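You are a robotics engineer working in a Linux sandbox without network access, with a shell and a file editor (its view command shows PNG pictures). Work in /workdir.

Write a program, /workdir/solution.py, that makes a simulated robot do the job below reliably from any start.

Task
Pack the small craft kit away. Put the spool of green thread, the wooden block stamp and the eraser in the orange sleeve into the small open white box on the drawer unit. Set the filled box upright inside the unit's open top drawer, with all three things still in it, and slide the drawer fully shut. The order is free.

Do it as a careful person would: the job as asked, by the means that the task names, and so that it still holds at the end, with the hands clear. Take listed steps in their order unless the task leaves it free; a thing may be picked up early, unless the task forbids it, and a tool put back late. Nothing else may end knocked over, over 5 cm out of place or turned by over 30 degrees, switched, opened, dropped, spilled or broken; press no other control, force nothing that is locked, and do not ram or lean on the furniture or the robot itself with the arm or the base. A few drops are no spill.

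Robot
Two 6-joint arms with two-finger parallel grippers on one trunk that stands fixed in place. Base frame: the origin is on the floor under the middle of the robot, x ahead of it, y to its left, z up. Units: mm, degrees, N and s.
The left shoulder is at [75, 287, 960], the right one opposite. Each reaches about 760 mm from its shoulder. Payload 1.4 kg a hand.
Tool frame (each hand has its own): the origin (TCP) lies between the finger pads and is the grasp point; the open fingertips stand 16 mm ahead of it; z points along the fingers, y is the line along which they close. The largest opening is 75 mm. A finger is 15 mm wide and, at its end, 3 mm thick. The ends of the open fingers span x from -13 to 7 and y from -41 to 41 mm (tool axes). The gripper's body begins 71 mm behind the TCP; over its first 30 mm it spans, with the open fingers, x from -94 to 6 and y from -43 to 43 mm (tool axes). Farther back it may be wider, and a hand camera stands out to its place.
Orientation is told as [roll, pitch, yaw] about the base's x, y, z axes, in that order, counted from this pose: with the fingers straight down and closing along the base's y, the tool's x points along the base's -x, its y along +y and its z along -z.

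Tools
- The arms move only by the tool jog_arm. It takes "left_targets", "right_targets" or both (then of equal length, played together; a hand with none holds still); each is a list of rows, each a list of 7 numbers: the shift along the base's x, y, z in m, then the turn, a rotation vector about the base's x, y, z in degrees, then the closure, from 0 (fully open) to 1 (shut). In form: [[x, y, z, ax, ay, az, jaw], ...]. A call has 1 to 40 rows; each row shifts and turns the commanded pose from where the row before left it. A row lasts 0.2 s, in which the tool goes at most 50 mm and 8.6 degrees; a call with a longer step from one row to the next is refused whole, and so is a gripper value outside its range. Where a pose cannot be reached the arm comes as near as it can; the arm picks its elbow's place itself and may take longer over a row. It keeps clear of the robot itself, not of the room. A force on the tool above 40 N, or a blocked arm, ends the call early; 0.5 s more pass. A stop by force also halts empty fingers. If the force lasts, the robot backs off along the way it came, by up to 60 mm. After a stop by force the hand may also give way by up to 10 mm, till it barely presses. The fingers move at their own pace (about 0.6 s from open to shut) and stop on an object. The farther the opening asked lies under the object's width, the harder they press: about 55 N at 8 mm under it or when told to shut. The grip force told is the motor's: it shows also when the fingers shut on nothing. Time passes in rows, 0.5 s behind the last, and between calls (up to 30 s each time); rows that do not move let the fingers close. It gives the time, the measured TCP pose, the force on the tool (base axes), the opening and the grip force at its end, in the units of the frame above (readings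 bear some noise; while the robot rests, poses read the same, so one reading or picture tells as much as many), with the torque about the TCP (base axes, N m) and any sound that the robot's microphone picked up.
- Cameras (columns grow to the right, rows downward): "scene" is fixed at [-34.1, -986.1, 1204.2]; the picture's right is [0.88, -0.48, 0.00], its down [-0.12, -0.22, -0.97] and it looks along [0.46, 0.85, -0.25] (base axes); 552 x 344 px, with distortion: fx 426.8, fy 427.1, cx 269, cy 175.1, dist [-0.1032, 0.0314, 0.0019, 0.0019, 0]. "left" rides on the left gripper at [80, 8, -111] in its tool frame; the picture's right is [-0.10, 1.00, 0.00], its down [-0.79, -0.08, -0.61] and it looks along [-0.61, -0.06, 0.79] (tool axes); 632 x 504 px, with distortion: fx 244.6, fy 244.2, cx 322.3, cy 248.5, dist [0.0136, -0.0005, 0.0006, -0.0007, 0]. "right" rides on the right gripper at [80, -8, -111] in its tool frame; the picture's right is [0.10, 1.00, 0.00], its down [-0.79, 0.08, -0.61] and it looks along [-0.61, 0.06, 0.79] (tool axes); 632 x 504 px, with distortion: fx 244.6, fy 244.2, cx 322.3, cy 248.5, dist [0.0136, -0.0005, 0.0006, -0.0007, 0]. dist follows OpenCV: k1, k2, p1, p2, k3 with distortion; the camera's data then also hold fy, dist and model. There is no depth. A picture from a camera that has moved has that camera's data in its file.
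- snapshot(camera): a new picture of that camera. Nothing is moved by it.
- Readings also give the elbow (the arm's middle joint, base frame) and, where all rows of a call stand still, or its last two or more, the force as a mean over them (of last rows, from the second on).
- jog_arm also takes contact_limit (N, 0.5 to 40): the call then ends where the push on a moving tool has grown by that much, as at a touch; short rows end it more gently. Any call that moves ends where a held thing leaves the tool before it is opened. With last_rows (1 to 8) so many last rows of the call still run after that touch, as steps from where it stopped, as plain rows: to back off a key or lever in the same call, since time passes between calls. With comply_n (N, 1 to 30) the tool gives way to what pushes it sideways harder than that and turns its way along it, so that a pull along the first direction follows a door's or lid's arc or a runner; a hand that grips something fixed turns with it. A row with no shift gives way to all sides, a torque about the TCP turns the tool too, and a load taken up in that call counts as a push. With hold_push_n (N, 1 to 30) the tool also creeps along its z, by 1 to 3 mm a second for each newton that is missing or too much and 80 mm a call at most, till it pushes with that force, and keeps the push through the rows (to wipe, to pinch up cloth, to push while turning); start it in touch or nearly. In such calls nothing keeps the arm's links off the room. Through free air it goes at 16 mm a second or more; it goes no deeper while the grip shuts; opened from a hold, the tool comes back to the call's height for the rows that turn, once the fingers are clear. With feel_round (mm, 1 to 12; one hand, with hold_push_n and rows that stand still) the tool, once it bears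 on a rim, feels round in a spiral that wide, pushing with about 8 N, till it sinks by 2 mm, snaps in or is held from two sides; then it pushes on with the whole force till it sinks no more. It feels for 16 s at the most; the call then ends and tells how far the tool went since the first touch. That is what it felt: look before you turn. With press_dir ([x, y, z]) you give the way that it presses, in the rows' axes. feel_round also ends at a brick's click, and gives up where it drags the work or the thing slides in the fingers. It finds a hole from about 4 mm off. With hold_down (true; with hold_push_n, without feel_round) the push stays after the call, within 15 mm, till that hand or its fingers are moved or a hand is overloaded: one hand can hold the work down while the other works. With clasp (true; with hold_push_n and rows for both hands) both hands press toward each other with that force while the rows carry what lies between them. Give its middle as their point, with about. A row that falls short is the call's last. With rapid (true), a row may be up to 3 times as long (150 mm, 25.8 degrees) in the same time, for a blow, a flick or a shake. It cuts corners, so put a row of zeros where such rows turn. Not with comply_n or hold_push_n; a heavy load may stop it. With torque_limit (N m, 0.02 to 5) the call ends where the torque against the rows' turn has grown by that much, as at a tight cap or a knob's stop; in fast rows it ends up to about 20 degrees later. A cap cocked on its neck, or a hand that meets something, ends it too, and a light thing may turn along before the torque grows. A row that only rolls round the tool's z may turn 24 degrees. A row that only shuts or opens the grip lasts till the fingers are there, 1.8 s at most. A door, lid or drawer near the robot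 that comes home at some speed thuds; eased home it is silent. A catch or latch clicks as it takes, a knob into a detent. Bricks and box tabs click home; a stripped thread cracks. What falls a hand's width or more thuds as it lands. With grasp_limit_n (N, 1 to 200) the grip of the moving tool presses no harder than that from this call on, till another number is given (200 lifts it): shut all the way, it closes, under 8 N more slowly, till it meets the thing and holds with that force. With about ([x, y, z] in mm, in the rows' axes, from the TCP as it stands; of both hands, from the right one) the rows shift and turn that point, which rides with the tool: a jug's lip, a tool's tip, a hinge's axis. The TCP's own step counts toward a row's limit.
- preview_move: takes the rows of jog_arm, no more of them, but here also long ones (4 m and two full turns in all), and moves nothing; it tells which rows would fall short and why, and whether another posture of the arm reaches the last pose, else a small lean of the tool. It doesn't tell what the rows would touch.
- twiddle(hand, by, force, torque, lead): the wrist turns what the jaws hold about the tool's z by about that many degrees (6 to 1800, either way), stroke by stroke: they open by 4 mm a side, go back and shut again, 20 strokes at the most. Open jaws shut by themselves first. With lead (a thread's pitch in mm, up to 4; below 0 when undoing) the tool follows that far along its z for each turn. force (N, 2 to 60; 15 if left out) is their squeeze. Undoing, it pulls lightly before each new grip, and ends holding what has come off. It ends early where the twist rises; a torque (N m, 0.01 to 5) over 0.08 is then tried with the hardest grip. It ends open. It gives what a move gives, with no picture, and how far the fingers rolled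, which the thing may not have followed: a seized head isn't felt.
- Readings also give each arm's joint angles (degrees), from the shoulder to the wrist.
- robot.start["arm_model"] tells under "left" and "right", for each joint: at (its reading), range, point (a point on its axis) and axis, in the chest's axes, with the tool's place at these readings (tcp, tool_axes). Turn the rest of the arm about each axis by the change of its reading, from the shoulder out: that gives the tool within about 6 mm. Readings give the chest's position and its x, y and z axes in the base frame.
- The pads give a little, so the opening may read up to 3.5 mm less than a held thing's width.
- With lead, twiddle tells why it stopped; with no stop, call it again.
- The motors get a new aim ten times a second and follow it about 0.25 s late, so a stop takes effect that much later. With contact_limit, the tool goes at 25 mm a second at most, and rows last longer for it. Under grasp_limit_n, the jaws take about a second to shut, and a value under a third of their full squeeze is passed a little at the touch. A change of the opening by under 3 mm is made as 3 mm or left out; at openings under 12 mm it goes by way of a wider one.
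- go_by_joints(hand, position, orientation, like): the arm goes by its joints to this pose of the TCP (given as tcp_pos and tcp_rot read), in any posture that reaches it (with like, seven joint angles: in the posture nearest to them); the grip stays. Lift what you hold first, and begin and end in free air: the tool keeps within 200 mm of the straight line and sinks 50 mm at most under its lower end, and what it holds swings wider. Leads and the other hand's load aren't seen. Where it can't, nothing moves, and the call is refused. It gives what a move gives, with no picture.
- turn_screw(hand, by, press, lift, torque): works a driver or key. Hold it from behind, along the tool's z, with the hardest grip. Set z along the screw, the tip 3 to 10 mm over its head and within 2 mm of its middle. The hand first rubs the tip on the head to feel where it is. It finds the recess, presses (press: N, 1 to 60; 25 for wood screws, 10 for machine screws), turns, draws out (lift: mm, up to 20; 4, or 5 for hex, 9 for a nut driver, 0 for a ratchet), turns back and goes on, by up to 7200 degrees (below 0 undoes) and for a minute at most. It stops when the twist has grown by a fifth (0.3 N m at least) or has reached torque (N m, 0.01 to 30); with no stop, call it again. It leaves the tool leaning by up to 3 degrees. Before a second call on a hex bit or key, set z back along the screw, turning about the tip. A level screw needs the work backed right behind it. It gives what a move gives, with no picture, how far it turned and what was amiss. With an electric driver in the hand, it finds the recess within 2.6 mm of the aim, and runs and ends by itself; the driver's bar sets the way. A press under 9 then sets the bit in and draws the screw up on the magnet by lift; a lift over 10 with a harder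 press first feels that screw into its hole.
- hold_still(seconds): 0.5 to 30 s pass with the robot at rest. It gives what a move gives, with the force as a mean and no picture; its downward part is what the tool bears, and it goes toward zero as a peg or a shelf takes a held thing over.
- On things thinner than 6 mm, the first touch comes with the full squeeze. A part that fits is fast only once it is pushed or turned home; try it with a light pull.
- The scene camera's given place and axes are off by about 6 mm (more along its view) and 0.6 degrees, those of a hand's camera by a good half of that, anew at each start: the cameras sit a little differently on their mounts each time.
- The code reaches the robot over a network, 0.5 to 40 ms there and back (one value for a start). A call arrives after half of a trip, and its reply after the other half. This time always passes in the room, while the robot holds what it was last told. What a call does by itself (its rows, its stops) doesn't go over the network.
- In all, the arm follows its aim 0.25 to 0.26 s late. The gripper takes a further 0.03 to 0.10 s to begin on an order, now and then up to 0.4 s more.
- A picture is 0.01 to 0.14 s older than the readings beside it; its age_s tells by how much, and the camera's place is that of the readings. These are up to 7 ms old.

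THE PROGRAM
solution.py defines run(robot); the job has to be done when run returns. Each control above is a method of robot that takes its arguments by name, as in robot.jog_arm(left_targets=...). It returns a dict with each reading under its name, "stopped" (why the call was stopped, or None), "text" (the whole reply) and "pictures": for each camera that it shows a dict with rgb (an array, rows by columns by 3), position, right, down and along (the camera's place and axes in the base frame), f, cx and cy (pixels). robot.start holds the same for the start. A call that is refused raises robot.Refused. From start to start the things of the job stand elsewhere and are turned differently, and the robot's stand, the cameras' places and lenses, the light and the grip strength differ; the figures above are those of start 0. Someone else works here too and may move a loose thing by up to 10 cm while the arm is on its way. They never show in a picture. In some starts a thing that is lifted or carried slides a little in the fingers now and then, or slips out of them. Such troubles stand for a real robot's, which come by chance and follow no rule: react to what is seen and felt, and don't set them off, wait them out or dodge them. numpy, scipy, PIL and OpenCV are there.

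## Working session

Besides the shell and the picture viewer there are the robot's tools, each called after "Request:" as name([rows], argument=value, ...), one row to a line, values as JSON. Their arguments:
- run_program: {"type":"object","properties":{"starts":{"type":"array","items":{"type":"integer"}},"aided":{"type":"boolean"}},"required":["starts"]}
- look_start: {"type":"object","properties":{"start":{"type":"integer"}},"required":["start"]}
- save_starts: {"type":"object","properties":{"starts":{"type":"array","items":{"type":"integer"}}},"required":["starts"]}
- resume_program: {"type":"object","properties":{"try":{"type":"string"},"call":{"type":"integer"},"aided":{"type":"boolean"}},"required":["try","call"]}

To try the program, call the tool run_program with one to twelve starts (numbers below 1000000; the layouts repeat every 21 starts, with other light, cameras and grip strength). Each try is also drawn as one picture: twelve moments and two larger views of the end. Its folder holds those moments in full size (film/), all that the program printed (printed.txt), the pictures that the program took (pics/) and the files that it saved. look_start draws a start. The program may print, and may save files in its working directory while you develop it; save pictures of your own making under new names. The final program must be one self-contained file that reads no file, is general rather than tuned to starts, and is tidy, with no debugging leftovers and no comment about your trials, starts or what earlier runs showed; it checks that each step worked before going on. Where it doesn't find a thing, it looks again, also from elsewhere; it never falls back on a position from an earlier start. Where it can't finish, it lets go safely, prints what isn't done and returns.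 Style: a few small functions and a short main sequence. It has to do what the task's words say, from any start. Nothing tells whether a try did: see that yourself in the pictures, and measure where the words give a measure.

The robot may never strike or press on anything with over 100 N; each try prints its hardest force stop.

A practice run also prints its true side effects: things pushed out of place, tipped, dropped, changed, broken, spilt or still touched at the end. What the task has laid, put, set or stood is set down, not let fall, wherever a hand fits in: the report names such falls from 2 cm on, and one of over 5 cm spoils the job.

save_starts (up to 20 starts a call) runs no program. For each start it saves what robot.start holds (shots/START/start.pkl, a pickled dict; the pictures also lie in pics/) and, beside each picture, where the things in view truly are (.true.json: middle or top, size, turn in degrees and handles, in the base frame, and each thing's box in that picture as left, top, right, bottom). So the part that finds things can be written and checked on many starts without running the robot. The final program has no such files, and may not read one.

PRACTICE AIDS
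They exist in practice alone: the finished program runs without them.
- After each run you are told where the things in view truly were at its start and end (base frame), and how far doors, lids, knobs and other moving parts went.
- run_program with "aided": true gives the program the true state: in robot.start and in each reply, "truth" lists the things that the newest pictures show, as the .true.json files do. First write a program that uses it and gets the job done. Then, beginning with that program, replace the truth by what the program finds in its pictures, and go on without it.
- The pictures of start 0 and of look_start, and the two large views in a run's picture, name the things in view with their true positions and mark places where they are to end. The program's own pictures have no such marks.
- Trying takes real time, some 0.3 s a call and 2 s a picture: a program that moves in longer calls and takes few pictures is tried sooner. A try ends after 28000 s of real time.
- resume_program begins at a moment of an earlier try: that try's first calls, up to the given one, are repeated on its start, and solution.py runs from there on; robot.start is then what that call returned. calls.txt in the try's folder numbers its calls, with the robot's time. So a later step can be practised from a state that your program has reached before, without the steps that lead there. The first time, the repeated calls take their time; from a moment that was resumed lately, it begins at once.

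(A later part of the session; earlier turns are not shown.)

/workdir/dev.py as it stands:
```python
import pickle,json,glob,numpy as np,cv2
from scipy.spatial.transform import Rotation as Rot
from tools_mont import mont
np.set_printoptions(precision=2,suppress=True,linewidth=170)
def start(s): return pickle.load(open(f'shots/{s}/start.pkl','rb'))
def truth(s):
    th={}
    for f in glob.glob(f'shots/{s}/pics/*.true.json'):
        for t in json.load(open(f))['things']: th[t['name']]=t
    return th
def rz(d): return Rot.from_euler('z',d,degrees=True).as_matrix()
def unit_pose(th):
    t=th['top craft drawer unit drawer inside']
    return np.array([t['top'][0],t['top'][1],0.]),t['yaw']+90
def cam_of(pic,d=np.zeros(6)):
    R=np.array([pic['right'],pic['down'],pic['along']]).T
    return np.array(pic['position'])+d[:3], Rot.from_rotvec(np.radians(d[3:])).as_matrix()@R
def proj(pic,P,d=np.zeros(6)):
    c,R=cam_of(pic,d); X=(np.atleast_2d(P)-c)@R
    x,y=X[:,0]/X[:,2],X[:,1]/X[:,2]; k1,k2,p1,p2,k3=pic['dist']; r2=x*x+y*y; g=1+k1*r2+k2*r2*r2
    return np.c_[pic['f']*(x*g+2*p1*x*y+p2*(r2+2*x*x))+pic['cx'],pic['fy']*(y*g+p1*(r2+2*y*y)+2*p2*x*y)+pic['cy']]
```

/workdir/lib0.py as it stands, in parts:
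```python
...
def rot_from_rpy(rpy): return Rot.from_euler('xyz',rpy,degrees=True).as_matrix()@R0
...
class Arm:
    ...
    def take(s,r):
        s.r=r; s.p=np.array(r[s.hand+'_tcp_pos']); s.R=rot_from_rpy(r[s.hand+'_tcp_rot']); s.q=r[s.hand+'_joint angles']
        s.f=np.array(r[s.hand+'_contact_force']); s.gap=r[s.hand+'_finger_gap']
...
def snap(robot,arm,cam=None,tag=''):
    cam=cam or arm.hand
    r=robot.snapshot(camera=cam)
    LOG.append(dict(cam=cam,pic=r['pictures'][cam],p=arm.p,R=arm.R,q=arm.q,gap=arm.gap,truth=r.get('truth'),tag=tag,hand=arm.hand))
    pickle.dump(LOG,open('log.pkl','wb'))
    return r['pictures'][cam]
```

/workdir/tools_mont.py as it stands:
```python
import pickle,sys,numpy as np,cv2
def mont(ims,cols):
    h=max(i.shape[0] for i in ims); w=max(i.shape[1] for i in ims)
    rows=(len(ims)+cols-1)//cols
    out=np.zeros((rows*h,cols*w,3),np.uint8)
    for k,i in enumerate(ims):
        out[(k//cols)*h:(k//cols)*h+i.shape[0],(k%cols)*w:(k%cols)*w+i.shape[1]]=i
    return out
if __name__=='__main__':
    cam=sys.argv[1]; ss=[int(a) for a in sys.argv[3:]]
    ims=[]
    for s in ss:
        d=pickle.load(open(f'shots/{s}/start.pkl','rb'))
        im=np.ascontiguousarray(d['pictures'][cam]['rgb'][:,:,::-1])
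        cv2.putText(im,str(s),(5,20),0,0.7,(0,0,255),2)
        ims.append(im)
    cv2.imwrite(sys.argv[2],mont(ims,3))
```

View /workdir/viz/a.png

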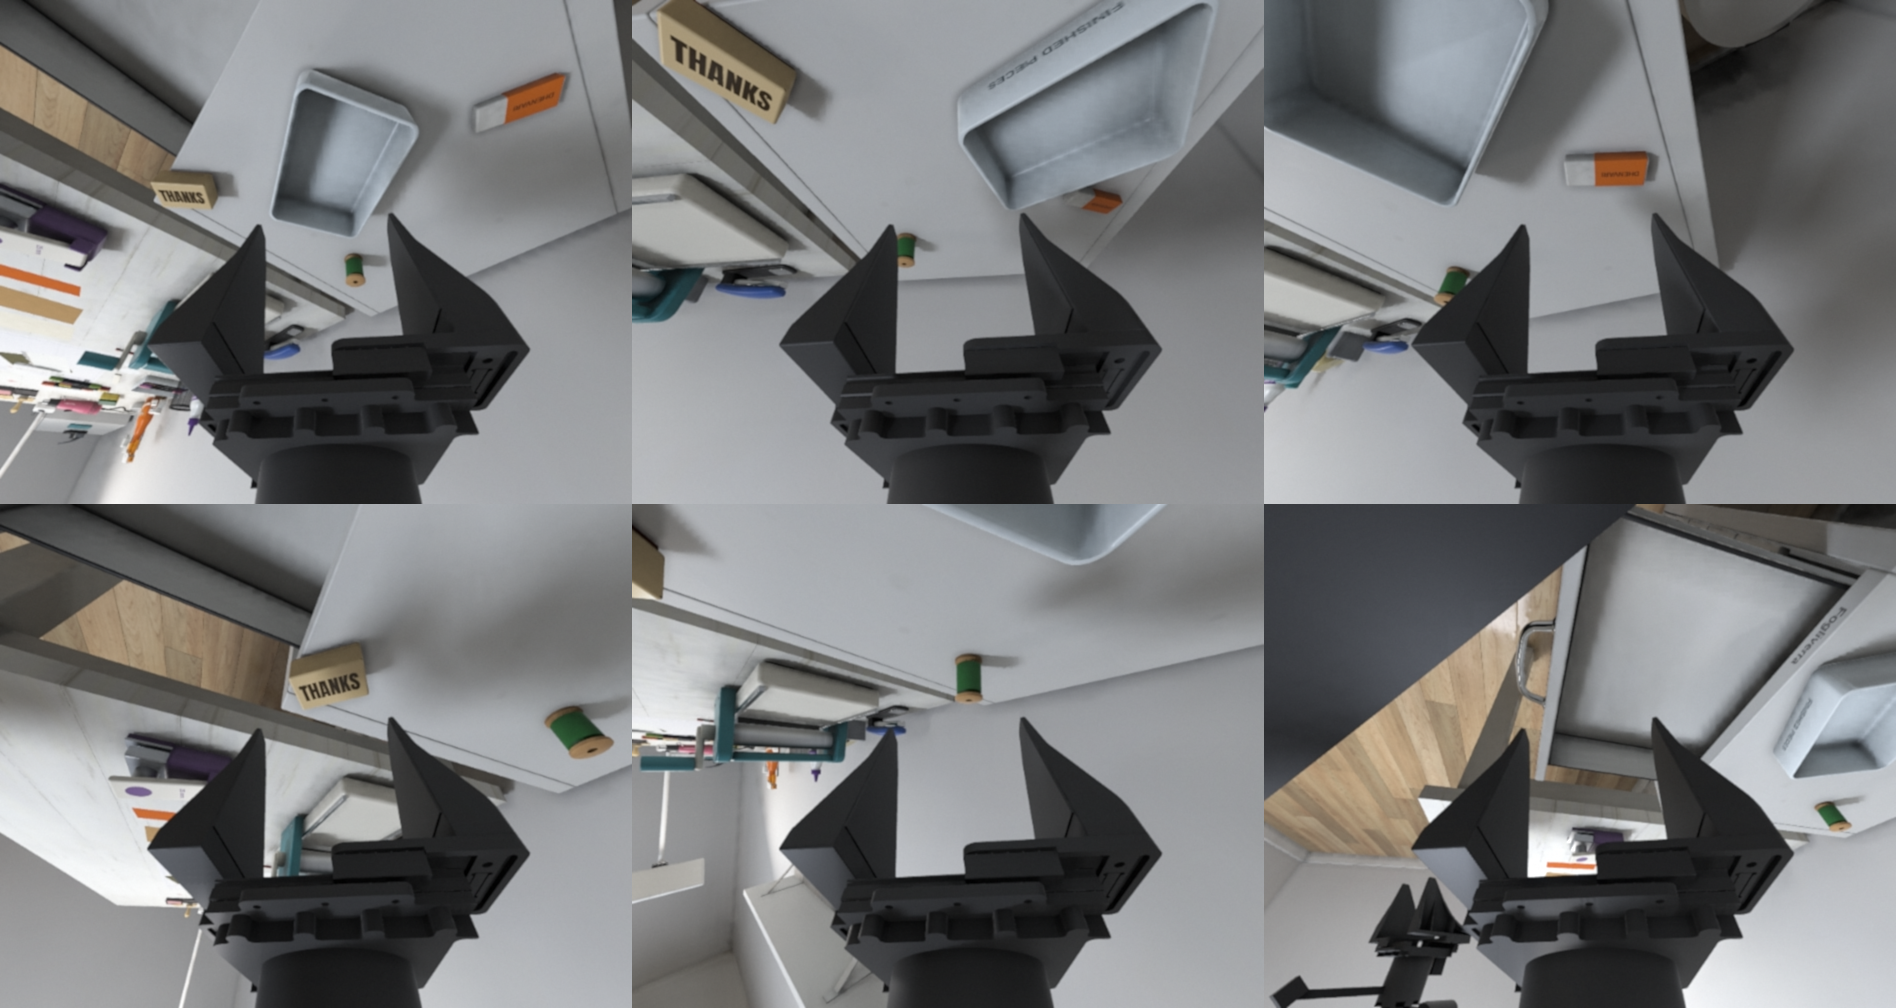

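View /workdir/viz/b.png

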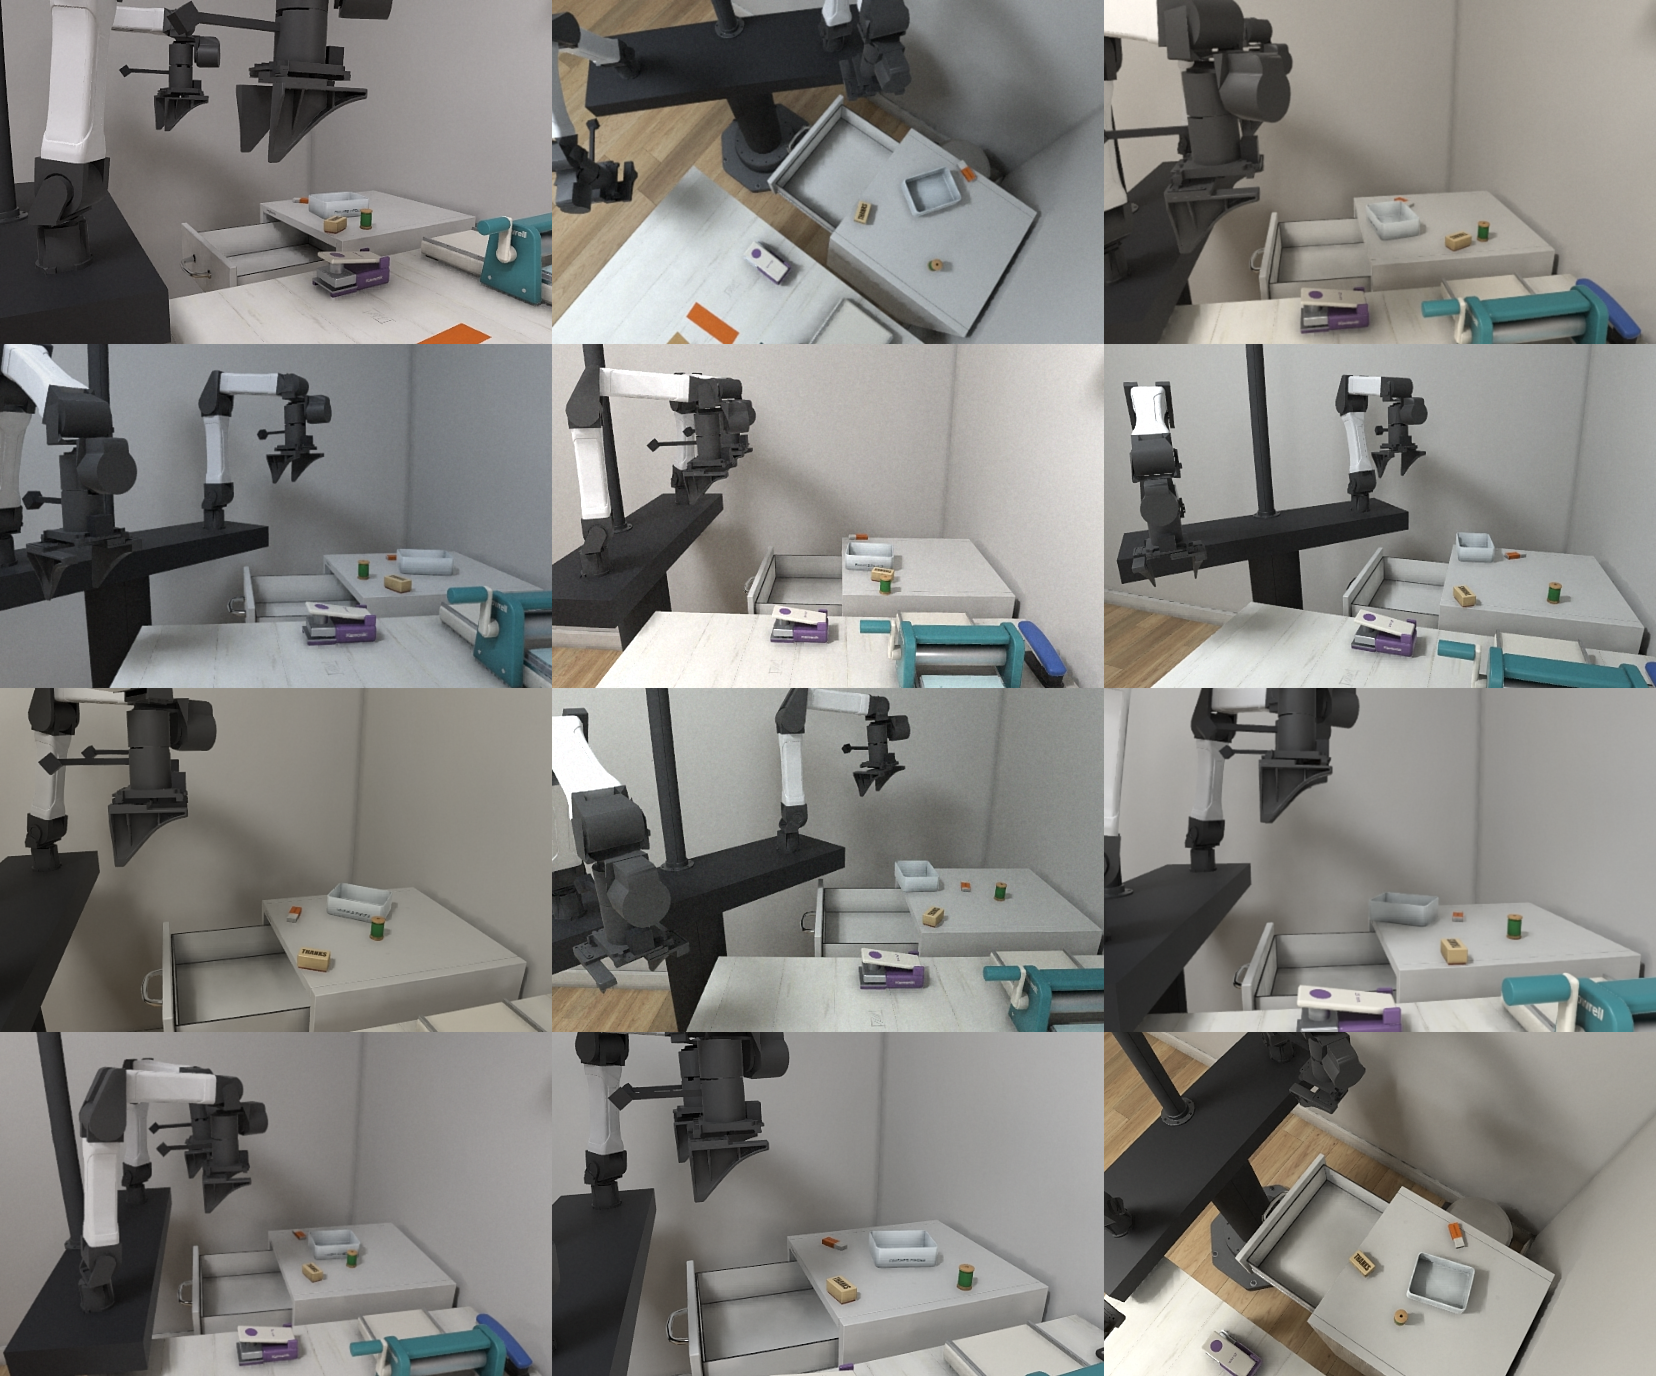

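```bash
cd /workdir; python - <<'E'
from dev import *
from lib0 import rot_from_rpy
SS=list(range(23))+[42]
ims=[]
for cam in ('left','right'):
    A=[];
    for s in SS:
        d=start(s); pic=d['pictures'][cam]
        R=rot_from_rpy(d[cam+'_tcp_rot']); p=np.array(d[cam+'_tcp_pos'])
        c,Rc=cam_of(pic)
        if s<8: print(cam,s,(c-p)@R,Rot.from_matrix(R.T@Rc).as_euler('xyz',degrees=True),pic['f'],pic['fy'],pic['cx'],pic['cy'],pic['dist'])
        A.append(pic['rgb'].astype(np.float32).mean(2))
    m=np.median(A,0)
    im=np.dstack([np.clip((m/255)**.5*300,0,255)]*3).astype(np.uint8)[190:,120:560]
    im=cv2.resize(im,None,fx=2.2,fy=2.2)
    for x in range(120,560,20): cv2.putText(im,str(x),(int((x-120)*2.2),10),0,.35,(0,0,255)); cv2.line(im,(int((x-120+.5)*2.2),0),(int((x-120+.5)*2.2),700),(0,160,0),1) if x%40==0 else 0
    for y in range(200,500,40): cv2.putText(im,str(y),(0,int((y-190)*2.2)),0,.35,(0,0,255)); cv2.line(im,(0,int((y-190+.5)*2.2)),(1000,int((y-190+.5)*2.2)),(0,160,0),1)
    ims.append(im)
cv2.imwrite('viz/a.png',mont(ims,2))
E
```

```text
left 0 [  81.65    7.21 -110.87] [-37.79  -0.04  95.46] 244.6 244.2 322.3 248.5 [ 0.01 -0.    0.   -0.    0.  ]
left 1 [  81.14    7.55 -110.93] [-37.79   0.    95.61] 244.6 244.2 322.3 248.5 [ 0.01 -0.    0.   -0.    0.  ]
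left 2 [  79.77    8.23 -110.72] [-37.78  -0.04  95.63] 244.6 244.2 322.3 248.5 [ 0.01 -0.    0.   -0.    0.  ]
left 3 [  80.94    8.75 -110.91] [-37.74   0.01  95.68] 244.6 244.2 322.3 248.5 [ 0.01 -0.    0.   -0.    0.  ]
left 4 [  79.54    7.23 -110.96] [-37.75   0.04  95.55] 244.6 244.2 322.3 248.5 [ 0.01 -0.    0.   -0.    0.  ]
left 5 [  79.53    7.22 -110.88] [-37.71   0.03  95.69] 244.6 244.2 322.3 248.5 [ 0.01 -0.    0.   -0.    0.  ]
left 6 [  80.39    8.85 -110.83] [-37.75  -0.08  95.59] 244.6 244.2 322.3 248.5 [ 0.01 -0.    0.   -0.    0.  ]
left 7 [  79.85    7.31 -110.95] [-37.72  -0.    95.61] 244.6 244.2 322.3 248.5 [ 0.01 -0.    0.   -0.    0.  ]
right 0 [  82.23   -7.64 -111.06] [-37.75  -0.01  84.31] 244.6 244.2 322.3 248.5 [ 0.01 -0.    0.   -0.    0.  ]
right 1 [  81.51   -7.75 -111.15] [-37.8    0.01  84.38] 244.6 244.2 322.3 248.5 [ 0.01 -0.    0.   -0.    0.  ]
right 2 [  78.9    -8.08 -111.06] [-37.77  -0.06  84.44] 244.6 244.2 322.3 248.5 [ 0.01 -0.    0.   -0.    0.  ]
right 3 [  80.68   -6.54 -111.1 ] [-37.71  -0.02  84.44] 244.6 244.2 322.3 248.5 [ 0.01 -0.    0.   -0.    0.  ]
right 4 [  79.64   -9.06 -111.2 ] [-37.75  -0.02  84.37] 244.6 244.2 322.3 248.5 [ 0.01 -0.    0.   -0.    0.  ]
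right 5 [  78.98   -9.26 -111.11] [-37.66   0.07  84.43] 244.6 244.2 322.3 248.5 [ 0.01 -0.    0.   -0.    0.  ]
right 6 [  80.     -6.77 -111.05] [-37.7   -0.05  84.4 ] 244.6 244.2 322.3 248.5 [ 0.01 -0.    0.   -0.    0.  ]
right 7 [  80.28   -9.76 -111.09] [-37.68   0.01  84.42] 244.6 244.2 322.3 248.5 [ 0.01 -0.    0.   -0.    0.  ]
```

View /workdir/viz/a.png

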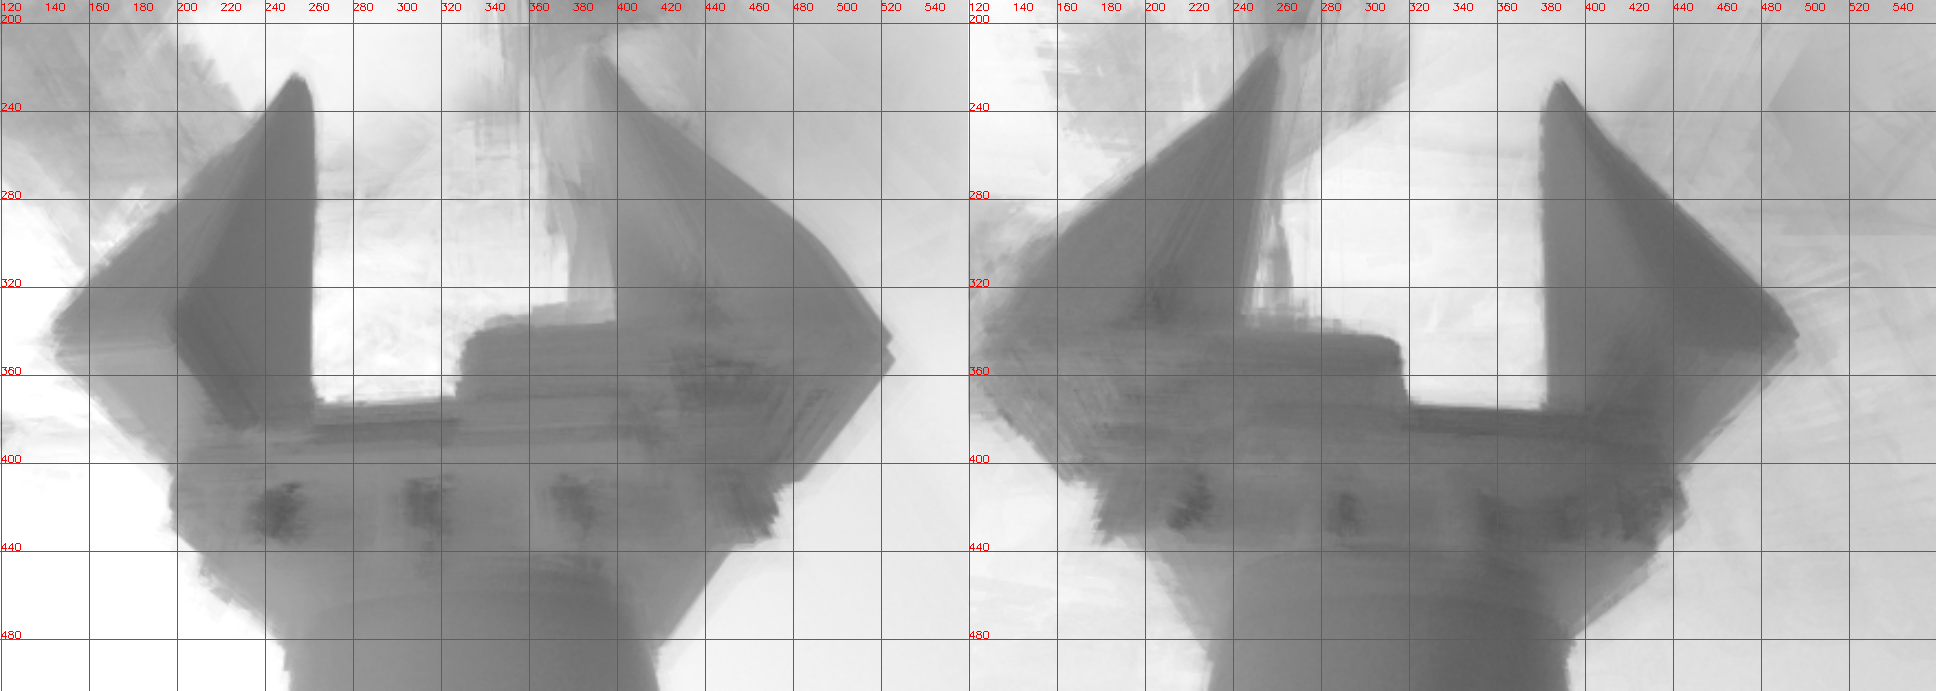

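```bash
mkdir -p /workdir/parts; cd /workdir; cat > parts/p1_shapes.py <<'E'
"""Pack the craft kit: fill the box, set it in the drawer and shut the drawer.

Lengths are in mm, angles in degrees, poses are 4 x 4 matrices. Unless said otherwise they
are in the frame of the drawer unit: origin in the middle of the top's front edge, x into
the unit, z up. The arm's readings are too rough to grasp by, so each picture of a hand's
camera is matched with the edges of the unit and of the things, which tells where the hand is.
"""
import cv2
import numpy as np
from scipy.ndimage import map_coordinates
from scipy.optimize import least_squares
from scipy.spatial.transform import Rotation

RNG = np.random.default_rng(0)
UP = (0, 0, 1)
GREEN, ORANGE, WOOD, BLUISH, PALE = range(5)
TOP_HEIGHT = 780                     # of the unit's top above the floor of the room
DRAWER_FLOOR, BOX_FLOOR, BOX_RIM = -131, 3, 45


class Trouble(Exception):
    """A step did not work."""


# ---------------------------------------------------------------- poses and shapes

def rigid(turn, shift):
    """Poses from rotation matrices and shifts, which are broadcast against each other."""
    turn, shift = np.asarray(turn, float), np.asarray(shift, float)
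    out = np.zeros(np.broadcast_shapes(turn.shape[:-2], shift.shape[:-1]) + (4, 4))
    out[..., :3, :3], out[..., :3, 3], out[..., 3, 3] = turn, shift, 1
    return out


def turned(vector):
    vector = np.asarray(vector, float)
    turn = Rotation.from_rotvec(vector.reshape(-1, 3), degrees=True)
    return turn.as_matrix().reshape(vector.shape + (3,))


def level(x=0, y=0, z=0, yaw=0):
    x, y, z, yaw = np.broadcast_arrays(x, y, z, yaw)
    return rigid(turned(yaw[..., None] * np.array(UP)), np.stack([x, y, z], -1))


def nudged(pose, step):
    """The pose shifted by step[:3] and turned about its own origin by step[3:]."""
    step = np.asarray(step, float)
    return rigid(turned(step[..., 3:]) @ pose[..., :3, :3], pose[..., :3, 3] + step[..., :3])


def inverse(pose):
    back = np.swapaxes(pose[..., :3, :3], -1, -2)
    return rigid(back, -(back @ pose[..., :3, 3:])[..., 0])


def moved(pose, points):
    return points @ np.swapaxes(pose[..., :3, :3], -1, -2) + pose[..., None, :3, 3]


def grid(*axes):
    return [a.ravel() for a in np.meshgrid(*axes, indexing="ij")]


def rounded(length, width, radius=0, centre=0):
    """The corners of a rectangle's outline, anticlockwise."""
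    corners = []
    for k, (sx, sy) in enumerate([(1, 1), (-1, 1), (-1, -1), (1, -1)]):
        for a in np.radians(90 * k + np.array([11, 34, 56, 79] if radius else [0])):
            corners.append([centre + sx * (length / 2 - radius) + radius * np.cos(a),
                            sy * (width / 2 - radius) + radius * np.sin(a)])
    return np.array(corners)


class Shape:
    """A rigid body's edges, coloured spots and solid blocks, in its own frame."""

    def __init__(self, step, *blocks):
        self.step, self.blocks = step, np.array(blocks, float).reshape(-1, 2, 3)
        self.edges = np.zeros((0, 13))      # point, direction, two face normals, smooth
        self.spots = np.zeros((0, 7))       # point, normal, colour

    def along(self, a, b):
        count = max(1, round(np.linalg.norm(np.subtract(b, a)) / self.step))
        return np.linspace(a, b, 2 * count + 1)[1::2]

    def line(self, a, b, face=UP, other=None, smooth=False):
        way = np.subtract(b, a) / np.linalg.norm(np.subtract(b, a))
        other = face if other is None else other
        self.edges = np.r_[self.edges, [[*p, *way, *face, *other, smooth] for p in self.along(a, b)]]

    def paint(self, points, face, colour):
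        self.spots = np.r_[self.spots, [[*p, *face, colour] for p in points]]

    def prism(self, outline, low, high, colour, ends=(1, 1)):
        """Upright walls round an outline; ends tells whether the lower and upper face are bare."""
        sides = np.roll(outline, -1, 0) - outline
        faces = np.cross(np.c_[sides, 0 * sides[:, 0]], UP) / np.hypot(*sides.T)[:, None]
        for k, (a, b) in enumerate(zip(outline, outline + sides)):
            self.line([*a, low], [*b, low], faces[k], (0, 0, -ends[0]))
            self.line([*a, high], [*b, high], faces[k], (0, 0, ends[1]))
            self.line([*a, low], [*a, high], faces[k], faces[k - 1], faces[k] @ faces[k - 1] > .7)
            for z in self.along([low], [high])[::2, 0]:
                self.paint(self.along([*a, z], [*b, z])[::2], faces[k], colour)

    def lid(self, outline, z, colour, up=1):
        points = [[*(outline.mean(0) * (1 - k) + c * k), z] for k in (.4, .8)
                  for c in (outline + np.roll(outline, 1, 0)) / 2]
        self.paint(points + [[*(outline.mean(0) * .2 + c * .8), z] for c in outline[::2]], (0, 0, up), colour)


def make_unit():
    unit = Shape(12, [(0, -200, -780), (420, 200, 0)])
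    for s in (1, -1):
        unit.line((0, 200 * s, 0), (420, 200 * s, 0))
        unit.line((0, 182 * s, 0), (420, 182 * s, 0))
        unit.line((0, 200 * s, 0), (0, 200 * s, -120), (-1, 0, 0), (0, s, 0))
    for x in (0, 420):
        unit.line((x, -200, 0), (x, 200, 0))
    unit.line((0, -182, -18), (0, 182, -18), (-1, 0, 0))
    return unit


def make_drawer():
    """The drawer as it stands when shut: front, handle, walls and floor."""
    drawer = Shape(12, [(0, -180, -140), (19, 180, -22)], [(-45, -70, -90), (0, 70, -72)],
                   [(0, 160, -140), (380, 166, -50)], [(0, -166, -140), (380, -160, -50)],
                   [(0, -166, -140), (380, 166, DRAWER_FLOOR)])
    for s in (1, -1):
        drawer.line((19, 161 * s, -50), (330, 161 * s, -50))
        drawer.line((19, 160 * s, DRAWER_FLOOR), (330, 160 * s, DRAWER_FLOOR), (0, -s, 0))
        drawer.line((0, 179 * s, -22), (0, 179 * s, -130), (-1, 0, 0), (0, s, 0))
    for x in (0, 17):
        drawer.line((x, -179, -22), (x, 179, -22))
    drawer.line((19, -160, DRAWER_FLOOR), (19, 160, DRAWER_FLOOR), (1, 0, 0))
    return drawer


def make_box():
    box = Shape(8, [(62, -50, -22.5), (65, 50, 22.5)], [(-65, -50, -22.5), (-62, 50, 22.5)],
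                [(-65, 47, -22.5), (65, 50, 22.5)], [(-65, -50, -22.5), (65, -47, 22.5)],
                [(-65, -50, -22.5), (65, 50, -19.5)])
    box.prism(rounded(130, 100, 10), -22.5, 22.5, BLUISH)
    box.prism(rounded(124, 94, 7)[::-1], -19.5, 22.5, BLUISH, (0, 1))
    return box


def make_eraser():
    eraser = Shape(4, [(-31, -11, -6), (31, 11, 6)])
    for outline, colour in (rounded(38, 22, 0, -12), ORANGE), (rounded(24, 22, 0, 19), PALE):
        eraser.prism(outline, -6, 6, colour)
        eraser.lid(outline, 6, colour)
        eraser.lid(outline, -6, colour, -1)
    return eraser


def make_stamp():
    stamp = Shape(4, [(-27, -16, -13.5), (27, 16, 13.5)])
    stamp.prism(rounded(54, 32), -9, 13.5, WOOD)
    stamp.lid(rounded(54, 32), 13.5, WOOD)
    return stamp


def make_spool():
    spool = Shape(4, [(-13, -13, -21.5), (13, 13, 21.5)])
    spool.prism(rounded(24, 24, 12), -17.5, 17.5, GREEN, (0, 0))
    for s in (1, -1):
        spool.prism(rounded(28, 28, 14), 19.5 * s - 2, 19.5 * s + 2, WOOD, (s < 0, s > 0))
        spool.lid(rounded(24, 24, 12)[::3], 21.5 * s, WOOD, s)
    return spool


class Body:
    """A shape, where it is believed to be, and by how much that may be off."""

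    def __init__(self, name, shape, pose=None, rests=()):
        self.name, self.shape, self.pose, self.doubt = name, shape, pose, np.zeros(6)
        self.size = np.ptp(shape.blocks.reshape(-1, 3), axis=0)
        self.rests = [rigid(turned(r), (0, 0, abs(turned(r)[2]) @ self.size / 2)) for r in rests]

E
cat > parts/p2_vision.py <<'E'

# ---------------------------------------------------------------- seeing

def ramp(value, low, high):
    return np.clip((value - low) / (high - low), 0, 1)


def hidden(points, eye, blocks):
    """Whether blocks stand between points (poses, n, 3) and the eye (poses, 3)."""
    out = np.zeros(points.shape[:-1], bool)
    points = np.moveaxis(points, -1, 0)
    way = 1 / (eye.T[..., None] - points + 1e-6)
    for low, high in blocks[..., None, None]:
        a, b = (low + 1 - points) * way, (high - 1 - points) * way
        enter, leave = np.minimum(a, b).max(0), np.maximum(a, b).min(0)
        out |= (enter < leave) & (leave > 0) & (enter < 1)
    return out


class Picture:
    """A picture's thin edges by direction and its colour classes, to match shapes with."""

    def __init__(self, data):
        self.data = data
        self.told = rigid(np.array([data["right"], data["down"], data["along"]]).T, data["position"])
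        log = np.log(np.asarray(data["rgb"], np.float32) + 10)
        red, green, blue = np.moveaxis(log, -1, 0)
        tones = np.dstack([log.mean(2), (red - blue) / 2, (2 * green - red - blue) / 4])
        self.tones = cv2.GaussianBlur(tones, (0, 0), .7)
        self.free = np.ones(red.shape, bool)
        self.find_edges()
        self.balance(np.zeros((0, 3)))

    def find_edges(self):
        dx, dy = (cv2.Sobel(self.tones, -1, k, 1 - k, scale=1 / 8) for k in (1, 0))
        ky, kx = np.mgrid[-6:7, -6:7]
        ways = [(np.float32(np.cos(a)), np.float32(np.sin(a))) for a in np.arange(12) * np.pi / 12]
        slopes = []
        for c, s in ways:
            kernel = np.exp(-2 * (kx * c + ky * s) ** 2 - .1 * (ky * c - kx * s) ** 2)
            slope = cv2.filter2D(dx * c + dy * s, -1, kernel / kernel.sum())
            slopes.append(np.sqrt(np.einsum("ijk,ijk->ij", slope, slope)))
        self.slopes = np.array(slopes)
        floor, best = 2.2 * np.median(self.slopes[:, ::4, ::4]) + .001, self.slopes.max(0)
        y, x = np.indices(best.shape, np.float32)
        edges = []
        for (c, s), slope in zip(ways, slopes):
            a, b, far_a, far_b = (cv2.remap(slope, x + t * c, y + t * s, 1) for t in (1, -1, 2.5, -2.5))
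            edges.append((slope >= np.maximum(a, b)) & (slope > .9 * best)
                         & (slope > 1.25 * np.minimum(far_a, far_b) + floor))
        self.to_edge = np.array([cv2.distanceTransform(np.uint8(~e), cv2.DIST_L2, 5) for e in edges])

    def balance(self, white):
        """Classify the colours, taking the points white (camera frame) to be neutral."""
        x, y, seen = self.cells(white)
        sample = self.tones[y[seen], x[seen]] if seen.sum() > 40 else self.tones[self.tones[..., 0] > 4.4]
        neutral = np.median(sample, 0) if len(sample) else np.array([5, 0, 0])
        light, warm, green = np.moveaxis(self.tones - np.float32(neutral), -1, 0)
        self.colours = np.array([
            ramp(green - abs(warm) / 3, .06, .14),
            ramp(warm - green, .3, .45),
            ramp(warm, .1, .17) * ramp(warm - green, .5, .38) * ramp(green - warm, 0, -.05),
            ramp(warm, -.008, -.025) * ramp(warm, -.2, -.12) * ramp(light, -1.4, -1.1),
            ramp(abs(warm), .15, .08) * ramp(light, -1, -.6)])

    def pixels(self, points):
        data = self.data
        k1, k2, p1, p2 = data["dist"][:4]
        depth = np.maximum(points[..., 2], 1)
        x, y = points[..., 0] / depth, points[..., 1] / depth
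        r2 = np.minimum(x * x + y * y, 4)
        gain = 1 + k1 * r2 + k2 * r2 * r2 + 2 * p1 * y + 2 * p2 * x
        return data["f"] * (x * gain + p2 * r2) + data["cx"], data["fy"] * (y * gain + p1 * r2) + data["cy"]

    def cells(self, points):
        rows, columns = self.free.shape
        x, y = self.pixels(points)
        seen = (points[..., 2] > 15) & (x > 2) & (x < columns - 3) & (y > 2) & (y < rows - 3)
        x, y = (np.where(seen, v + .5, 0).astype(int) for v in (x, y))
        return x, y, seen & self.free[y, x]

    def view(self, marks, poses, eye, screens):
        """Where a shape's edges or spots lie in the picture at these poses, and whether they show."""
        relative = inverse(eye) @ poses
        points = moved(relative, marks[:, :3])
        x, y, seen = self.cells(points)
        own_eye = inverse(relative)[:, :3, 3]
        faces = [marks[:, 3:6]] if marks.shape[1] == 7 else [marks[:, 6:9], marks[:, 9:12]]
        facing = sum(own_eye @ f.T > (marks[:, :3] * f).sum(1) for f in faces)
        facing = (facing == 1) | ((facing == 2) & (marks[:, -1] == 0))
        seen &= facing
        for blocks, pose in screens:
            frame = np.eye(4)[None] if pose is None else inverse(pose) @ poses
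            seen &= ~hidden(moved(frame, marks[:, :3]), moved(frame, own_eye[:, None])[:, 0], blocks)
        return points, x, y, seen, facing

    @staticmethod
    def normals(edges, points, turn):
        way = edges[:, 3:6] @ np.swapaxes(turn, -1, -2)
        flat = way[..., :2] * points[..., 2:] - points[..., :2] * way[..., 2:]
        angle = np.arctan2(flat[..., 0], -flat[..., 1])
        return angle, np.rint(angle * 12 / np.pi).astype(int) % 12

    def edge_match(self, edges, poses, eye, screens, reach):
        points, x, y, seen, facing = self.view(edges, poses, eye, screens)
        _, way = self.normals(edges, points, (inverse(eye) @ poses)[:, :3, :3])
        return np.exp(-.5 * (self.to_edge[way, y, x] / reach) ** 2) * seen, seen, facing

    def colour_match(self, spots, poses, eye, screens):
        _, x, y, seen, facing = self.view(spots, poses, eye, screens)
        return self.colours[spots[:, 6].astype(int), y, x] * seen, seen, facing

    def score(self, shape, poses, eye, screens, reach):
        match, seen, _ = self.edge_match(shape.edges, poses, eye, screens, reach)
        colour, shown, _ = self.colour_match(shape.spots, poses, eye, screens)
        return (match - .3 * seen).sum(1) + (colour - .5 * shown).sum(1)

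    def pairs(self, edges, pose, eye, screens, reach):
        """Edge points that have an edge of the picture near them, with that edge's line."""
        points, _, _, seen, _ = self.view(edges, pose[None], eye, screens)
        edges, points = edges[seen[0]], points[seen]
        angle, way = self.normals(edges, points, (inverse(eye) @ pose)[:3, :3])
        (x, y), c, s = self.pixels(points), np.cos(angle), np.sin(angle)
        steps = np.arange(-reach, reach + .01, .25)[:, None]
        where = [way + 0 * steps, y + steps * s, x + steps * c]
        on_edge = map_coordinates(self.to_edge, where, order=1, cval=9) < 1.2
        slope = map_coordinates(self.slopes, where, order=1) * on_edge * np.exp(-(steps / 6) ** 2)
        weight = slope ** 2 * (abs(steps - steps[slope.argmax(0), 0]) <= 1)
        offset = (weight * steps).sum(0) / (weight.sum(0) + 1e-12)
        return np.c_[edges[:, :3], c, s, x * c + y * s + offset][slope.max(0, initial=0) > 0]


def climb(score, pose, doubt, reaches, count=250):
    """The best scoring pose near this one, by drawing ever nearer round the best of each round."""
    mean, spread = np.zeros(6), np.eye(6)
    for reach in reaches:
        steps = RNG.multivariate_normal(mean, spread, count)
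        value = score(nudged(pose, steps * doubt), reach) - (steps ** 2 * (np.array(doubt) > 0)).sum(1)
        best = steps[np.argsort(-value)[:count // 12]]
        mean, spread = best.mean(0), 1.6 * np.cov(best.T) + 4e-4 * np.eye(6)
    return nudged(pose, mean * doubt)


def screens_of(body, bodies):
    """What may hide parts of a body: its own blocks, if it is hollow, and the other bodies."""
    own = [(body.shape.blocks, None)] if len(body.shape.blocks) > 1 else []
    return own + [(b.shape.blocks, b.pose) for b in bodies if b is not body]


def refine(picture, tool, mount, doubt, bodies):
    """Fit the tool's pose, which is returned, and the bodies' poses together to the edges."""
    doubts = np.array([doubt] + [b.doubt for b in bodies], float)
    priors, steps = np.array([tool] + [b.pose for b in bodies]), np.zeros(doubts.shape)

    def poses(values):
        steps[doubts > 0] = values
        return nudged(priors, steps * doubts)

    def misfit(values):
        tool_now, *places = poses(values)
        out = [values]
        for place, pair in zip(inverse(tool_now @ mount) @ places, pairs):
            x, y = picture.pixels(moved(place, pair[:, :3]))
            out.append(np.arctan(x * pair[:, 3] + y * pair[:, 4] - pair[:, 5]) * .7)
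        return np.concatenate(out)

    values = np.zeros((doubts > 0).sum())
    for reach in (3, 2, 2):
        pairs = [picture.pairs(b.shape.edges, b.pose, tool @ mount, screens_of(b, bodies), reach) for b in bodies]
        values = least_squares(misfit, values, max_nfev=8).x
        tool, *places = poses(values)
        for body, place in zip(bodies, places):
            body.pose = place
    return tool

E
cat > build.py <<'E'
import glob,sys
core=''.join(open(f).read() for f in sorted(glob.glob('/workdir/parts/p*.py')))
open('/workdir/core.py','w').write(core)
if len(sys.argv)>1:
    open('/workdir/solution.py','w').write(core+''.join('\n'+open(f).read() for f in sys.argv[1:] if f!='final'))
E
cat > dv.py <<'E'
import os; os.system('python /workdir/build.py')
import time,pickle,json,glob
import dev
from dev import start,truth,mont
from core import *
import lib0
np.set_printoptions(precision=2,suppress=True,linewidth=170)
NAMES={'spool':'thread spool','box':'storage box','stamp':'wood block stamp','eraser':'eraser'}
def true_unit(th):
    t=th['top craft drawer unit drawer inside']
    return level(t['top'][0],t['top'][1],780,t['yaw']+90)@level(40)
def true_pose(th,n,U): t=th[NAMES[n]]; return inverse(U)@level(*t['centre'],t['yaw'])
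def yaw_of(T): return np.degrees(np.arctan2(T[...,1,0],T[...,0,0]))
def show(pic,eye,bodies,k=1,crop=None,spots=False):
    im=cv2.resize(np.ascontiguousarray(pic.data['rgb'][...,::-1]),None,fx=k,fy=k,interpolation=cv2.INTER_CUBIC)
    for b in bodies:
        if b.pose is None: continue
        for m,col in ((b.shape.edges,(0,0,255)),(b.shape.spots,(255,0,0)))[:1+spots]:
            if not len(m): continue
            P,_,_,seen,_=pic.view(m,b.pose[None],eye,screens_of(b,[o for o in bodies if o.pose is not None]))
            for x,y in zip(*pic.pixels(P[seen])): cv2.circle(im,(int(round((x+.5)*k-.5)),int(round((y+.5)*k-.5))),1,col,-1)
    if crop: im=im[int(crop[1]*k):int(crop[3]*k),int(crop[0]*k):int(crop[2]*k)]
    return im
E
cat > /tmp/t1.py <<'E'
from dv import *
th=truth(14); U=true_unit(th)
L=pickle.load(open('runs/007_start14/log.pkl','rb'))
ims=[]
for i in (0,2,4,7,9,13):
    l=L[i]; t=time.time(); pic=Picture(l['pic']); t1=time.time()
    th2=dict(th); th2.update({t['name']:t for t in l['truth']})
    B=[Body('unit',make_unit(),np.eye(4)),Body('drawer',make_drawer(),level(-240))]+[Body(n,globals()['make_'+n](),true_pose(th2,n,U)) for n in NAMES]
    tool=inverse(U)@rigid(l['R'],l['p']); mount=inverse(rigid(l['R'],l['p']))@pic.told
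    pic.free=~cv2.dilate(np.uint8(pic.tones[...,0]<4.2),np.ones((5,5))).astype(bool)|(np.arange(504)<205)[:,None]
    E=[]
    for b in B:
        _,_,_,seen,_=pic.view(b.shape.edges,b.pose[None],tool@mount,screens_of(b,B)); e=b.shape.edges[seen[0]].copy()
        e[:,:3]=moved(b.pose,e[:,:3]); e[:,3:12]=(e[:,3:12].reshape(-1,3)@b.pose[:3,:3].T).reshape(-1,9); E.append(e)
    E=np.concatenate(E)
    def sc(T,reach):
        m,s,_=pic.edge_match(E,inverse(T@mount),np.eye(4),[],reach); return (m-.3*s).sum(1)
    t2=climb(sc,tool,[8,8,8,3,3,3],(10,8,6,5,4,3,3,2,2,2,1.5,1.5),400); t3=time.time()
    for b in B[2:]: b.doubt=np.array([.7,.7,0,0,0,.7])
    t2=refine(pic,t2,mount,[5,5,5,2,2,2],B)
    print(i,len(E),(t2-tool)[:3,3],t1-t,t3-t1,time.time()-t3)
    ims.append(show(pic,t2@mount,B,1.5,(0,0,632,330)))
cv2.imwrite('viz/a.png',mont(ims,2))
E
PYTHONPATH=. python /tmp/t1.py
```

```text
Traceback (most recent call last):
  File "/tmp/t1.py", line 1, in <module>
    from dv import *
  File "/workdir/dv.py", line 3, in <module>
    import dev
  File "/workdir/dev.py", line 1, in <module>
    import pickle,json,glob,numpy as np,cv2
ModuleNotFoundError: No module named 'cv2'
```

View /workdir/viz/a.png

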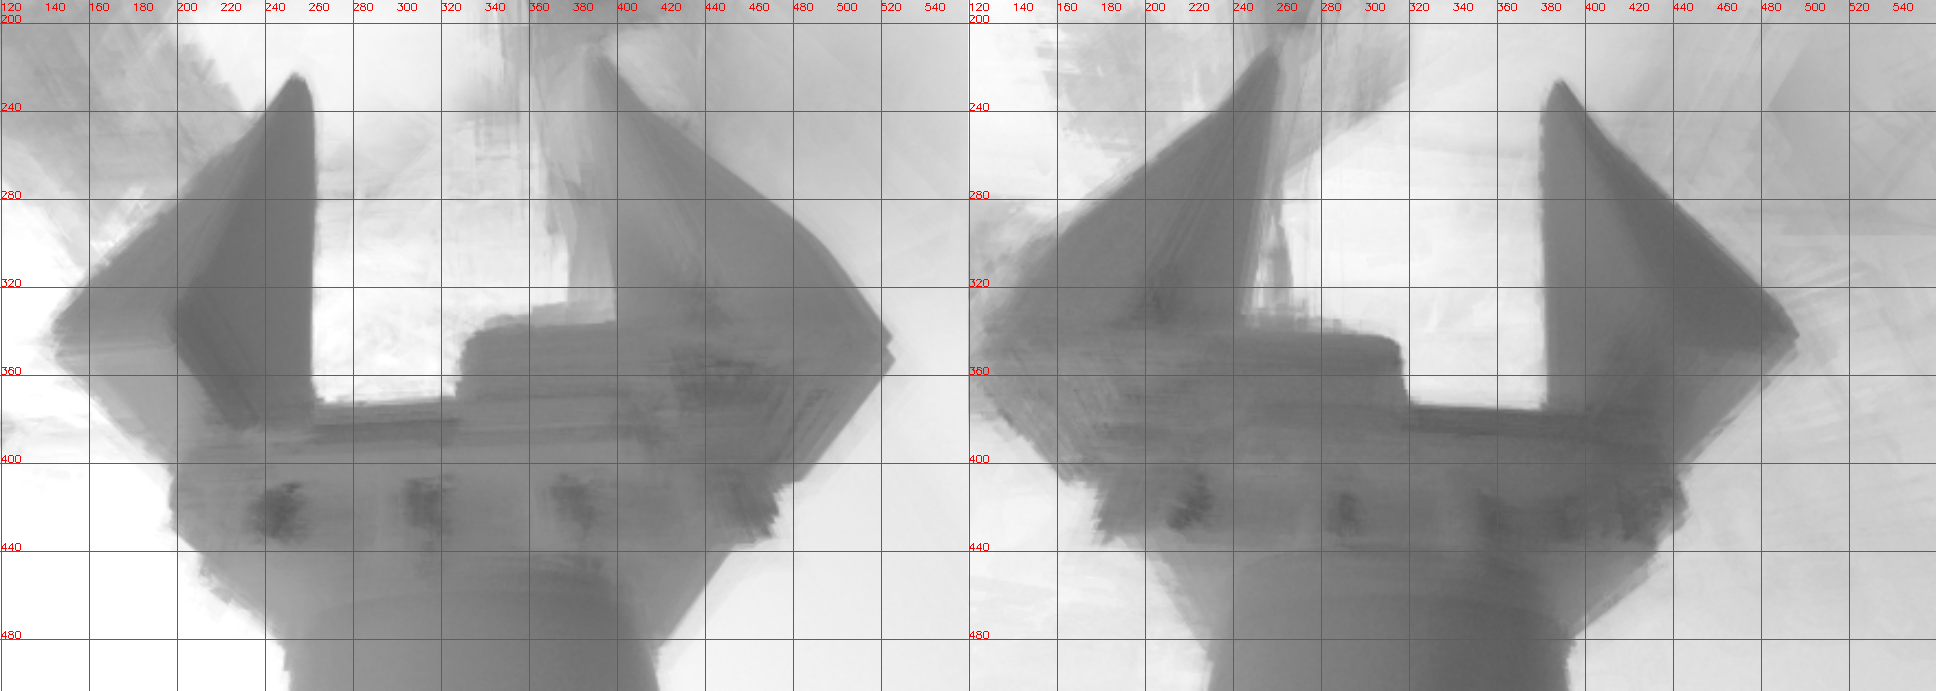

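```bash
cd /workdir; echo $PYTHONPATH; python - < /tmp/t1.py
```

```text
0 572 [-0.28  0.16 -0.51] 0.8265459537506104 0.42707371711730957 0.17519927024841309
2 524 [ 2.22  0.48 -0.84] 0.8240125179290771 0.35547804832458496 0.1607189178466797
4 303 [-1.93 -2.25  3.28] 0.6903231143951416 0.2185218334197998 0.14558744430541992
7 275 [ 2.09  0.19 -1.66] 0.7703273296356201 0.166609525680542 0.14460253715515137
9 158 [ 0.55 -3.84 -2.4 ] 0.8089110851287842 0.11841654777526855 0.13486409187316895
13 346 [ 1.82  0.25 -1.91] 0.6988563537597656 0.25340986251831055 0.13250350952148438
```

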